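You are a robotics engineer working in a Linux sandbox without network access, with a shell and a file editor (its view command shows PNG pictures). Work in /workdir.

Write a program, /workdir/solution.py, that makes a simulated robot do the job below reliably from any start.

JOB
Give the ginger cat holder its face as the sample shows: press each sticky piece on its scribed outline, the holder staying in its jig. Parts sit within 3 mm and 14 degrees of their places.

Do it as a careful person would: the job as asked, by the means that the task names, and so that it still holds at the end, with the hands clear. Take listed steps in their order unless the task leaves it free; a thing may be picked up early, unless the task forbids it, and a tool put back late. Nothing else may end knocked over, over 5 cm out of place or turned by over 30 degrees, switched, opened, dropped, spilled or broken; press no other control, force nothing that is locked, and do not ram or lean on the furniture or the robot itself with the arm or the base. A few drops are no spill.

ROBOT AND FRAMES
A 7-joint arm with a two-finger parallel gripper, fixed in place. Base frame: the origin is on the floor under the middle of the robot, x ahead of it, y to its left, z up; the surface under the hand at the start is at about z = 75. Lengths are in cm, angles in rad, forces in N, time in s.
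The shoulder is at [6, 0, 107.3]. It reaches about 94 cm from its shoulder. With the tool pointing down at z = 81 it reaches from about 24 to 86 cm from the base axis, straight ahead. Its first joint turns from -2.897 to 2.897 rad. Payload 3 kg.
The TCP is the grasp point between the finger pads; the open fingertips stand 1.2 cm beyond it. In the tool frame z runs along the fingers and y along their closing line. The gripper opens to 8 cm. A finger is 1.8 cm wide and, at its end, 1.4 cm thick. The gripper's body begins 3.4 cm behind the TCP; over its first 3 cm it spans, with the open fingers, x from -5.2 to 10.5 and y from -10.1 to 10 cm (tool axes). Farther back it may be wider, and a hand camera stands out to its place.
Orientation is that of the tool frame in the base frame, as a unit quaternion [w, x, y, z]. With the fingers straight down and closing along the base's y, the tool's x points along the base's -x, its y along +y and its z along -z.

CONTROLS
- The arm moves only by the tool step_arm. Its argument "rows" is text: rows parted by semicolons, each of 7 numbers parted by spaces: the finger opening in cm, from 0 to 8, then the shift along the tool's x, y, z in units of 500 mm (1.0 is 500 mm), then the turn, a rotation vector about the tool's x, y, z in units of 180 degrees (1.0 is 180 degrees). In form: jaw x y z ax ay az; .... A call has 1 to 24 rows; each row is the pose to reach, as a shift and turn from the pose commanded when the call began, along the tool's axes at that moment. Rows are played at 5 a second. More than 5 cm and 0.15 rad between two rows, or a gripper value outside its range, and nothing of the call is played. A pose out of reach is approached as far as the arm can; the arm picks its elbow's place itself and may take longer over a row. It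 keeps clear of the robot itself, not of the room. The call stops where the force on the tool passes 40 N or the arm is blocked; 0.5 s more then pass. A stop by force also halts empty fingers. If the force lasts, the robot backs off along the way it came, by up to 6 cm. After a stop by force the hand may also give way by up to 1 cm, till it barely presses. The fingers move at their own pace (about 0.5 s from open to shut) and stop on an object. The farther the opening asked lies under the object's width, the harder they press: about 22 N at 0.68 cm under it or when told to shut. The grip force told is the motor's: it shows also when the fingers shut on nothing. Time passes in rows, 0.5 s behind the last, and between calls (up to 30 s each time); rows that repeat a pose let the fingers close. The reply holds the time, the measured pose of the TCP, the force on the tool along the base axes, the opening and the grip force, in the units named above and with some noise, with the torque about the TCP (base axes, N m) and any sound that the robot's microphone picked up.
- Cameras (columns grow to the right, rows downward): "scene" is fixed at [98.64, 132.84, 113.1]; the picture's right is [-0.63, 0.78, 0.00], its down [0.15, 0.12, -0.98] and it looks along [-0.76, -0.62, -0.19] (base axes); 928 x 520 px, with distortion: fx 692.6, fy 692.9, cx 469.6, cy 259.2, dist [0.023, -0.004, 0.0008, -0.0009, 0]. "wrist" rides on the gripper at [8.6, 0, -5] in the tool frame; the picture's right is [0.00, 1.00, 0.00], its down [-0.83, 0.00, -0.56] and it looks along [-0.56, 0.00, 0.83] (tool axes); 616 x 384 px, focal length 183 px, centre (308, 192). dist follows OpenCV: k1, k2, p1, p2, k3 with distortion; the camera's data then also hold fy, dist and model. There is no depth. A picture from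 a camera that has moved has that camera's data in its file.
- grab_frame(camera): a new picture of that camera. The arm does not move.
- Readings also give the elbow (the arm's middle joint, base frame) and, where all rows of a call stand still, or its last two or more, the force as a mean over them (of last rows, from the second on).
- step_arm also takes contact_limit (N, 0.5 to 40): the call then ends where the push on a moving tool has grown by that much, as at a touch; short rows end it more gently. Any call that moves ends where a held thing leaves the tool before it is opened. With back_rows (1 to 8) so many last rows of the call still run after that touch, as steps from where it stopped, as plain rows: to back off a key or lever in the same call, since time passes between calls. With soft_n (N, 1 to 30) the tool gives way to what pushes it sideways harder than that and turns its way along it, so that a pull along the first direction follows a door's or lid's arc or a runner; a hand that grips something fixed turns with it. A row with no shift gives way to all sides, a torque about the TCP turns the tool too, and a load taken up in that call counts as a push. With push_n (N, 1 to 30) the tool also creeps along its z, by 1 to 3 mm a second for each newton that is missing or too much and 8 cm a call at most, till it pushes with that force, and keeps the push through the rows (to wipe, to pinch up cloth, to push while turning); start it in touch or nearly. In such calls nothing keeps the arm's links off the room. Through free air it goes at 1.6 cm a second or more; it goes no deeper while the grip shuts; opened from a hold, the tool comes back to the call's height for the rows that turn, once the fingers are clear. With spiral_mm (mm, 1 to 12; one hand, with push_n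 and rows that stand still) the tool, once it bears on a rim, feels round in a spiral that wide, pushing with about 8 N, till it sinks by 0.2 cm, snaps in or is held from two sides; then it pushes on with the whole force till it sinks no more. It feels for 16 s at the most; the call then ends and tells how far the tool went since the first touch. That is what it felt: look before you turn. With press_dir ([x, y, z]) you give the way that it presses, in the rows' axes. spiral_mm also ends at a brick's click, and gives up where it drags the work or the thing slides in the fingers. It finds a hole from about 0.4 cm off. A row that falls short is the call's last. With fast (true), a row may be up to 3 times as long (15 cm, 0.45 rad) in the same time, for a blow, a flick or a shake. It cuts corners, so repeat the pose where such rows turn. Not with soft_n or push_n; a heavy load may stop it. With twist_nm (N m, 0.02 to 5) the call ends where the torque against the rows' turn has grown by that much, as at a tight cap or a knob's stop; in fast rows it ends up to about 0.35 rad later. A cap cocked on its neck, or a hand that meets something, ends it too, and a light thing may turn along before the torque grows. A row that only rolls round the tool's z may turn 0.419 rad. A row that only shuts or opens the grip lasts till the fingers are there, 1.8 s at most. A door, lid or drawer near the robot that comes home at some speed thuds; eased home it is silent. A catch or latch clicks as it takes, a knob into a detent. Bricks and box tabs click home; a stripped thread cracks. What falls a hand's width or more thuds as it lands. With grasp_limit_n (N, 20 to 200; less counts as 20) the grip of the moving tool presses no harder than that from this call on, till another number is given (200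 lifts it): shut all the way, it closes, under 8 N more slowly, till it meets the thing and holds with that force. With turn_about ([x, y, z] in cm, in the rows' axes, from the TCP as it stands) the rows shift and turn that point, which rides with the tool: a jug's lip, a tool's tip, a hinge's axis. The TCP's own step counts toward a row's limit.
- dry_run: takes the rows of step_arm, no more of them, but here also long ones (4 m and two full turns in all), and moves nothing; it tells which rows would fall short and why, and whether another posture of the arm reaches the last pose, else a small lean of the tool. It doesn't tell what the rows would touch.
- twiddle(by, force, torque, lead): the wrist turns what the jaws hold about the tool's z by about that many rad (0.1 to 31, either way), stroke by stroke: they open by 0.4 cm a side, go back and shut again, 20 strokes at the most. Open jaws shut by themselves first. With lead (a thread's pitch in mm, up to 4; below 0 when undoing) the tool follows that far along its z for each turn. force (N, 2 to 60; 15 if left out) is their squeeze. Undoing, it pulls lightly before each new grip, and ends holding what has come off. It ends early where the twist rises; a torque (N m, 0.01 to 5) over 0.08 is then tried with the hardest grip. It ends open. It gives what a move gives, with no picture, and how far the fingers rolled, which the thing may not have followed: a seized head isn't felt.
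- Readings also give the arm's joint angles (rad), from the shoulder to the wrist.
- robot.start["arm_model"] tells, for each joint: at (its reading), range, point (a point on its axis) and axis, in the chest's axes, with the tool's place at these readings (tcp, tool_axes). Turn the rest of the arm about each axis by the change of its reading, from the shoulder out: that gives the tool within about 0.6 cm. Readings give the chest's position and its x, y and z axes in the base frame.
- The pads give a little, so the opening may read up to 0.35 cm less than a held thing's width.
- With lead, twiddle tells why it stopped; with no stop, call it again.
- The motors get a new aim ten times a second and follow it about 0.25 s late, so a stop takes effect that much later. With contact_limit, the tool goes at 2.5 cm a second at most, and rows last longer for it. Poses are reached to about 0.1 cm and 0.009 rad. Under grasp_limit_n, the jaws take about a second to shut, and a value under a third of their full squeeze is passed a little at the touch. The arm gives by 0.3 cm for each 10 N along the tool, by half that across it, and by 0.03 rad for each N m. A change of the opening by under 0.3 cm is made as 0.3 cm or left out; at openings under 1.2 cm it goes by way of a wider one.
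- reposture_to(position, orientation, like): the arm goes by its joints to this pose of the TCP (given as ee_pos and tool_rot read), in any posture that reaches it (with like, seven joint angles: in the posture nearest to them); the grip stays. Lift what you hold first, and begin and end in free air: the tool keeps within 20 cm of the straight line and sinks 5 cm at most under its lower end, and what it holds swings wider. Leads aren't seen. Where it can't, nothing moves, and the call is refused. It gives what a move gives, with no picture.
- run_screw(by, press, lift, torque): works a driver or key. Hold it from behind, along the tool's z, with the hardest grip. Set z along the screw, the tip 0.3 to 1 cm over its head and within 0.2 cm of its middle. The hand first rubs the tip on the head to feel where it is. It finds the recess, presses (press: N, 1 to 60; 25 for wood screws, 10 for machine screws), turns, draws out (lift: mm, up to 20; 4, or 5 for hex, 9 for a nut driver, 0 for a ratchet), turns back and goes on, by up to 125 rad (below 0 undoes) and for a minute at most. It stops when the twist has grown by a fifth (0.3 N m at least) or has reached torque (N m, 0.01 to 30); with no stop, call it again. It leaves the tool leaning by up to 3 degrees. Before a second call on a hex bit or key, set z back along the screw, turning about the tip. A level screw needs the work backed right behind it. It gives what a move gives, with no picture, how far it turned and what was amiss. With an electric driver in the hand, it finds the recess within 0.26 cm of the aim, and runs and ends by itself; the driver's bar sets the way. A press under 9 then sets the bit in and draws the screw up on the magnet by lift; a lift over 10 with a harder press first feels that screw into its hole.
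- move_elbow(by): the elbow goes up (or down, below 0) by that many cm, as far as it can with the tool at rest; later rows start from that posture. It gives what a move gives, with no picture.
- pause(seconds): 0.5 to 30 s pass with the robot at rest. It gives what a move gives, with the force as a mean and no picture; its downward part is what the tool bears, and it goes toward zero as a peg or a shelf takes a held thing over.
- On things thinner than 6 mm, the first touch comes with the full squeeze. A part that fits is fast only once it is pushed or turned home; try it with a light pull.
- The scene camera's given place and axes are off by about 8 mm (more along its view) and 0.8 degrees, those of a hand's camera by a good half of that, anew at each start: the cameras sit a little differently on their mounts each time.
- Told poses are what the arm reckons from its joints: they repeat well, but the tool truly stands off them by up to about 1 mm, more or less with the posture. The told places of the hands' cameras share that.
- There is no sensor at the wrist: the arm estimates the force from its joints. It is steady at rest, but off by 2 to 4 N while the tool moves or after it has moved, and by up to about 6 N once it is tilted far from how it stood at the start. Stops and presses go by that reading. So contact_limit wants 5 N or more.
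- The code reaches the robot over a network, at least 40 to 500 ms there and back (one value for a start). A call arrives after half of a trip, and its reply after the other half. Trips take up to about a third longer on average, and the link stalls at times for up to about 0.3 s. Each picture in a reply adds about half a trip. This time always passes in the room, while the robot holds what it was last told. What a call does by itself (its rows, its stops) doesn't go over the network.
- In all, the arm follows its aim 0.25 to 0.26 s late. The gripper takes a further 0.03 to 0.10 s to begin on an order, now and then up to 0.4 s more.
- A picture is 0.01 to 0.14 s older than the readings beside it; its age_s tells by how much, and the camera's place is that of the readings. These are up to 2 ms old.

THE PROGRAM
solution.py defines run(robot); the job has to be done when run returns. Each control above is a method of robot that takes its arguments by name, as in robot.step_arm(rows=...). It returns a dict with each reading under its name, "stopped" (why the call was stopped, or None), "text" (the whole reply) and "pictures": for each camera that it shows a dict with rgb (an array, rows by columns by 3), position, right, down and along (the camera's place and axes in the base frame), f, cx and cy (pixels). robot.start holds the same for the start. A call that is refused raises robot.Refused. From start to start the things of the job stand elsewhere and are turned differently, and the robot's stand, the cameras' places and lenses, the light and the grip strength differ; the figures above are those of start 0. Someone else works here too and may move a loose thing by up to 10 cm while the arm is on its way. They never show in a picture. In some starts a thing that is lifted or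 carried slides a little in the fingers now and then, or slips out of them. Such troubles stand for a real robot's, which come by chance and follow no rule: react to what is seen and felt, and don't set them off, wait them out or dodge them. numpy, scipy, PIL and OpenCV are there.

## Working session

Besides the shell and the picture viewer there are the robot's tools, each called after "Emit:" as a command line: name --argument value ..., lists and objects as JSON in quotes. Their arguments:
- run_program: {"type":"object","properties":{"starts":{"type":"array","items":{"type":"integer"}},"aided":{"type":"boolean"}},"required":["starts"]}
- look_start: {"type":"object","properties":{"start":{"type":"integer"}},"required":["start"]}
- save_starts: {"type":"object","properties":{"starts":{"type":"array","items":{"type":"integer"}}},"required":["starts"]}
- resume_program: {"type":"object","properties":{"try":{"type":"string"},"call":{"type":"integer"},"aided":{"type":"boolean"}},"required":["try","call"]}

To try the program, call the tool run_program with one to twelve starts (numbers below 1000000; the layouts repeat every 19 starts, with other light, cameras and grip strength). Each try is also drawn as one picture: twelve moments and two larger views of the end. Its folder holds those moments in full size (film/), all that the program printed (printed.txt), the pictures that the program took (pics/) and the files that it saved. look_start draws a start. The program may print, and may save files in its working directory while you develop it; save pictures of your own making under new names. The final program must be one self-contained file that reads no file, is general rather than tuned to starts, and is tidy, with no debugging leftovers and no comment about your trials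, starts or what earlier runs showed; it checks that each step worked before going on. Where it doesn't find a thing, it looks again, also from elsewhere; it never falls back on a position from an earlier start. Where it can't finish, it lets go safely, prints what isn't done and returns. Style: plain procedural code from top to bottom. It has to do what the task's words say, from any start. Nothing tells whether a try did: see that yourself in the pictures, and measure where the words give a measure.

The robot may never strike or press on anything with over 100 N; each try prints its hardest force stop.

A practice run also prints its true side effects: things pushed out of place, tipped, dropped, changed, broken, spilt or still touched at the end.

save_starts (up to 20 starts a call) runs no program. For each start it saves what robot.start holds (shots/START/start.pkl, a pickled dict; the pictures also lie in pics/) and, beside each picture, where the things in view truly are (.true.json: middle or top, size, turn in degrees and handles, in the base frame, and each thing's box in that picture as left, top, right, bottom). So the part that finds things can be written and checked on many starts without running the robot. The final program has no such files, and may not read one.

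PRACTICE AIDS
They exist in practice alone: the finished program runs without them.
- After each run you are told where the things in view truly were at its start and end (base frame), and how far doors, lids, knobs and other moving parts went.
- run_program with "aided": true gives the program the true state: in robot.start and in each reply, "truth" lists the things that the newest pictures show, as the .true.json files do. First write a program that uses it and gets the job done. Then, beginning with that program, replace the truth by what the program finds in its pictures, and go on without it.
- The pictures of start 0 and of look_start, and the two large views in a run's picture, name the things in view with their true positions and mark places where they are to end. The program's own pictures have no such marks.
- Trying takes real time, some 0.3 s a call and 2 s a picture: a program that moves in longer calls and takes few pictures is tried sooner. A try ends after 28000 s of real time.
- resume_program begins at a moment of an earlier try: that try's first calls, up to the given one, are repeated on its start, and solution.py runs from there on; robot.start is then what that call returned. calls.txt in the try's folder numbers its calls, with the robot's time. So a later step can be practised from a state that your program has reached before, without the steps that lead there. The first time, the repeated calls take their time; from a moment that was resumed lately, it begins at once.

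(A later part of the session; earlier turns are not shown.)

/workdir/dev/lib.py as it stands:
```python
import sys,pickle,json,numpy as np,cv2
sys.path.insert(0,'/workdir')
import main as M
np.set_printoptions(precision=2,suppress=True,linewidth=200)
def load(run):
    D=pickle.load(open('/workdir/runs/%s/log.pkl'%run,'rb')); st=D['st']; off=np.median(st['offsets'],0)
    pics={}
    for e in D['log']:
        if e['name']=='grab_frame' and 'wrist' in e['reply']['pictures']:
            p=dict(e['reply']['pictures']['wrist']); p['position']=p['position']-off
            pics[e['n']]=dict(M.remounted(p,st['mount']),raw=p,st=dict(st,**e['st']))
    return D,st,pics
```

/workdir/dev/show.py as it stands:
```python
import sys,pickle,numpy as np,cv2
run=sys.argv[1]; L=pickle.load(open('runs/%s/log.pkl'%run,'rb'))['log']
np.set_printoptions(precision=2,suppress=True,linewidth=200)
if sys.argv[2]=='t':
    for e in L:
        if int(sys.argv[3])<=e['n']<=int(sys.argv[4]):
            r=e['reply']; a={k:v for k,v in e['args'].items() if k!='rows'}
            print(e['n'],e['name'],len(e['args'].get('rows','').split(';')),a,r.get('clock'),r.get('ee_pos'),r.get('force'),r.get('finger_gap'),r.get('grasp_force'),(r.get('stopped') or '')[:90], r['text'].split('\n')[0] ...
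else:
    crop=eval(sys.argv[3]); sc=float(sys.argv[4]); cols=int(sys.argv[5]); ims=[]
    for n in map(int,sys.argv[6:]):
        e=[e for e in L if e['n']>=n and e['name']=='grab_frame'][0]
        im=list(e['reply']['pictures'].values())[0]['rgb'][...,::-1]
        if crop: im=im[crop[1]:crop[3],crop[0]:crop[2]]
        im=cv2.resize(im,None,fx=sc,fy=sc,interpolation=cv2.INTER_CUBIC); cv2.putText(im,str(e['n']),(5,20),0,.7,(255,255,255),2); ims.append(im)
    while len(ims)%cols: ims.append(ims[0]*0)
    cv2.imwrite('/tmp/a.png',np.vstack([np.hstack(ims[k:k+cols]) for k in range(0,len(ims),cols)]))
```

View /workdir/start0/pics/000_scene.png

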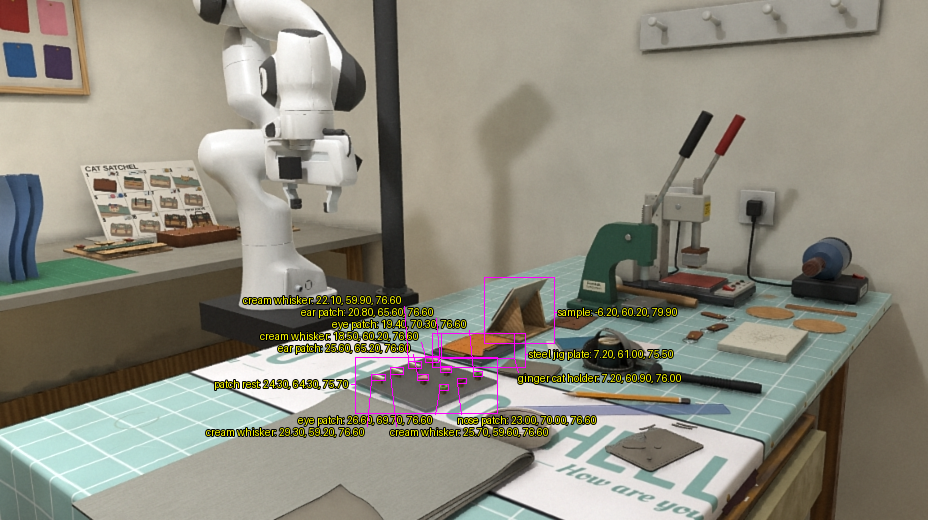

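```bash
cd /workdir; ls runs; for r in runs/015*; do echo == $r; ls $r; done | head -40; cat runs/015*6/trace.txt; cat dev/exp8.py | cut -c1-220; cat dev/mkset.py
```

```text
002_start1
003_start1
004_start0
004_start13
004_start3
004_start7
005_start0
006_start0
007_start0
008_start0
009_start0
010_start1
011_start2
012_start4
013_start4
014_start0
014_start5
015_start1
015_start2
015_start3
015_start6
015_start7
015_start8
016_start3
== runs/015_start1
calls.txt
film
film.png
log.pkl
pics
printed.txt
solution.py
trace.txt
== runs/015_start2
calls.txt
film
film.png
log.pkl
pics
printed.txt
solution.py
trace.txt
== runs/015_start3
calls.txt
film
film.png
log.pkl
pics
printed.txt
solution.py
trace.txt
== runs/015_start6
calls.txt
film
film.png
log.pkl
pics
printed.txt
solution.py
trace.txt
== runs/015_start7
calls.txt
film
film.png
 13  18.7 calibrate True m[ 0.31  0.42  0.87  0.14 -0.15 -0.6 ] H[ 7.2  60.89  0.08] top 76.20 dev 0.01
 19  28.6 calibrate True m[ 0.24  0.45  0.84  0.18  0.   -0.26] H[ 7.2  60.9  -0.15] top 76.24 dev 0.01
 23  35.0 search_pieces ear:[19.1  3.1 76.6] [14.3  2.7 76.6] nose:[15.8  7.8 76.3] eye:[12.2  7.4 76.4] [19.4  7.9 76.3] whisker:[12.9 -2.8 76.4] [16.5 -2.5 76.5] [20.1 -2.2 76.5] [23.7 -2.  76.6] [ 5.7 -0.2 74.9]
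 25  40.1 measure_piece left ear [19.17  3.11 76.44  3.84]
 29  45.6 pick [0.33 0.12] gap 1.30
 36  54.2 piece_on_slot [0.02 0.03] 2 H[ 7.21 60.87 -0.01]
 40  63.1 press [-1.06 -0.73 18.96] 
 41  63.1 piece_on_slot [0.04 0.04] 1 H[ 7.24 60.87  0.  ]
 43  65.2 measure_piece right ear [14.34  2.75 76.44  3.52]
 46  69.6 pick [0.86 0.03] gap 1.30
 53  77.3 piece_on_slot [0.01 0.04] 2 H[ 7.17 60.92 -0.19]
 57  86.3 press [-1.26  0.57 16.08] 
 58  86.3 piece_on_slot [-0.    0.01] 1 H[ 7.2  60.89 -0.18]
 60  88.3 measure_piece nose [15.77  7.73 76.44  5.13]
 64  93.7 pick [ 0.96 -0.01] gap 0.95
 71 101.8 piece_on_slot [0.08 0.  ] -0 H[ 7.24 60.89 -0.11]
 75 110.9 press [ 1.35  1.31 17.42] 
 76 110.9 piece_on_slot [ 0.08 -0.01] 0 H[ 7.25 60.87 -0.14]
 78 113.0 measure_piece left eye [12.15  7.42 76.44  5.14]
 81 117.4 pick [0.89 0.02] gap 1.20
 88 125.3 piece_on_slot [ 0.06 -0.04] 0 H[ 7.22 60.9  -0.09]
 92 134.4 press [-0.39  0.23 17.32] 
 93 134.4 piece_on_slot [ 0.04 -0.03] 0 H[ 7.2  60.81 -0.1 ]
 95 136.7 measure_piece right eye [19.39  7.99 76.44  5.1 ]
 98 141.1 pick [ 0.86 -0.03] gap 1.20
105 149.4 piece_on_slot [-0.09 -0.03] 0 H[ 7.15 60.79 -0.12]
109 158.4 press [-0.64 -0.63 17.03] 
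110 158.4 piece_on_slot [-0.11 -0.01] 0 H[ 7.14 60.8  -0.16]
112 162.6 measure_piece lower left whisker [ 13.04  -2.71  76.44 -85.43]
116 168.2 pick [ 0.93 -0.  ] gap 0.34
124 178.9 piece_on_slot [-0.02  0.01] -0 H[ 7.16 60.81 -0.08]
128 187.8 press [ 0.08 -0.4  16.88] 
129 187.8 piece_on_slot [-0.03 -0.05] -1 H[ 7.13 60.8  -0.18]
131 191.8 measure_piece lower right whisker [ 16.58  -2.45  76.44 -84.91]
135 197.2 pick [0.92 0.01] gap 0.34
142 205.7 piece_on_slot [-0.01  0.08] -0 H[ 7.12 60.82 -0.29]
146 214.7 press [-0.48  1.36 16.13] 
147 214.7 piece_on_slot [0.07 0.07] -0 H[ 7.08 60.82 -0.11]
149 218.0 measure_piece upper left whisker [ 20.14  -2.24  76.44 -85.84]
152 222.6 pick [-0.74  0.05] gap 0.34
159 231.6 piece_on_slot [-0.07  0.09] 0 H[ 7.13 60.8  -0.14]
163 240.9 press [-0.82  0.19 20.13] 
164 240.9 piece_on_slot [-0.1   0.08] 1 H[ 7.18 60.81 -0.05]
166 244.5 measure_piece upper right whisker [ 23.6   -2.    76.44 -86.24]
169 248.9 pick [-0.75 -0.07] gap 0.34
176 258.0 piece_on_slot [ 0.06 -0.11] 1 H[ 7.11 60.92  0.07]
180 267.2 press [-0.25 -0.86 13.86] 
181 267.2 piece_on_slot [ 0.15 -0.07] 3 H[ 7.12 60.94  0.05]
def _experiment(robot):
    state = dict(_ST, done=FACE[:5]); note(state, robot.step_arm(rows='0.8 0 0 0 0 0 0'))
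    slot = FACE[5]
    def seen():
        pic = look(robot, state); track_holder(state, pic)
        p = piece_near(pic, slot.kind, place_of(state, slot), .9)
        return p, state['holder'].copy()
    yaw = state['holder'][2] + slot.yaw
    view = hand_with(at_height(place_of(state, slot)[:2] + rot2(yaw) @ [-2.5, 0], state['top'] + 4), EDGE, yaw)
    view = hand_with(at_height(place_of(state, slot)[:2], state['top'] + 3), EDGE * [0, 0, 1], yaw)
    travel(robot, state, view); piece, H = seen()
    for jaw, side, F in ((0, 0, 16), (.25, .82, 16), (0, 0, 9), (.25, .82, 9)) * 3:
        t0 = _time.time()
        touch = hand_with(at_height(piece[:2] - rot2(yaw) @ [0, side], state['top'] + THICK), EDGE * [0, 0, 1], yaw)
        set_jaw(robot, state, 1.2)
        travel(robot, state, touch + .5 * UP, jaw=jaw, step=1, rest=2); idle = state['force']; g = state['gap']
        move(robot, state, touch + .1 * UP, step=.2, rest=0); h0 = state['hand']
        push = .057 * F * (UP + .3 * np.append(rot2(bearing(touch))[:, 0], [0, 0, 0]))
        move(robot, state, touch, touch - push, step=.15, rest=5); f = state['force'] - idle; h1 = state['hand']; w = _LOG[-1]['wall']
        move(robot, state, state['hand'] + push, state['hand'] + push + 1 * UP, step=.5); travel(robot, state, view)
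        p, H2 = seen()
        print('jaw', jaw, g, 'F', f, 'hand', (h1 - h0)[:2], 'holder', (H2 - H) * [1, 1, 57], 'piece', (p - piece)[[0, 1, 3]] * [1, 1, 57], 'wall %.0f %.0f' % (w, _time.time() - t0))
        piece, H = p, H2
from lib import *
# every picture in which a mounted piece lies still, with the tracked holder
runs={'014_start0':None,'014_start5':None,'015_start1':None,'015_start2':None,'015_start6':None,'015_start3':128,'015_start7':126,'015_start8':80}
out=[]
for run,last in runs.items():
    D,st,P=load(run)
    lines=open('/workdir/runs/%s/%s'%(run,'trace.txt' if run[:3]=='015' else 'printed.txt')).read().split('\n')
    pressed={}; cur=None
    for l in lines:
        w=l.split()
        if len(w)>3 and w[2]=='measure_piece': cur=[i for i,s in enumerate(M.FACE) if l.split('measure_piece ')[1].startswith(s.name)][0]
        if len(w)>3 and w[2]=='piece_on_slot' and (not last or int(w[0])<=last): laid=int(w[0]) 
        if len(w)>3 and w[2]=='press' and (not last or int(w[0])<=last): pressed.setdefault(cur,laid)
    for n,p in P.items():
        if last and n>last or not pressed or n<min(pressed.values()): continue
        s=dict(p['st'])
        if abs(M.to_holder(s,s['hand'])[0])>7 or not M.track_holder(s,p): continue
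        for i,n0 in pressed.items():
            if n>=n0:
                pl=M.place_of(s,M.FACE[i]); uv=M.project(p,pl[:3])
                if 20<uv[0]<596 and 15<uv[1]<243: out.append((run,n,i,{k:v for k,v in p.items() if k not in('raw','st')},pl,s['holder'][2],n==n0 or n==n0+5))
pickle.dump(out,open('/tmp/set.pkl','wb')); print(len(out))
```

```bash
cd /workdir; grep -n -B3 -A14 LOST runs/015_start7/trace.txt | cut -c1-260 | head -50; grep -l LOST runs/*/trace.txt runs/014*/printed.txt; grep -B2 -A8 LOST runs/015_start1/trace.txt runs/015_start2/trace.txt | cut -c1-260 | head -30; python dev/show.py 015_start6 p "(150,40,460,260)" 2 2 77 182
```

```text
31-122 178.6 measure_piece lower left whisker [ 11.43   0.57  76.46 -98.32]
32-126 184.2 pick [ 0.94 -0.07] gap 0.34
33-STOP 128 stopped in row 10: the held thing left the tool; the commanded pose is now the measured on
34:128 187.7 lay LOST
35-132 192.1 search_pieces ear: nose: eye: whisker:[ 0.4 -5.  74.8] [ 1.7 -4.9 75.8]
36-134 196.9 measure_piece lower left whisker None
37-136 198.4 measure_piece lower left whisker None
38-138 202.3 measure_piece lower left whisker [ 14.99   0.03  76.46 -98.55]
39-142 207.7 pick [0.9  0.01] gap 0.34
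40-149 217.5 piece_on_slot [0.17 0.16] -0 H[ 44.67  48.57 -45.  ]
41-153 224.1 pick [0.85 0.  ] gap 0.34
42-160 230.9 piece_on_slot [-0.04  0.07] -0 H[ 44.62  48.52 -44.87]
43-164 239.8 press [ 0.14  0.3  15.82] 
44-165 239.8 piece_on_slot [-0.1   0.05] -0 H[ 44.62  48.56 -44.98]
45-167 244.2 measure_piece lower right whisker [ 18.67  -0.46  76.46 -98.53]
46-170 248.7 pick [ 0.87 -0.08] gap 0.34
47-177 257.3 piece_on_slot [ 0.19 -0.03] -0 H[ 44.62  48.52 -44.95]
48-181 263.3 pick [ 0.89 -0.24] gap 0.34
runs/015_start7/trace.txt
runs/014_start5/printed.txt
```

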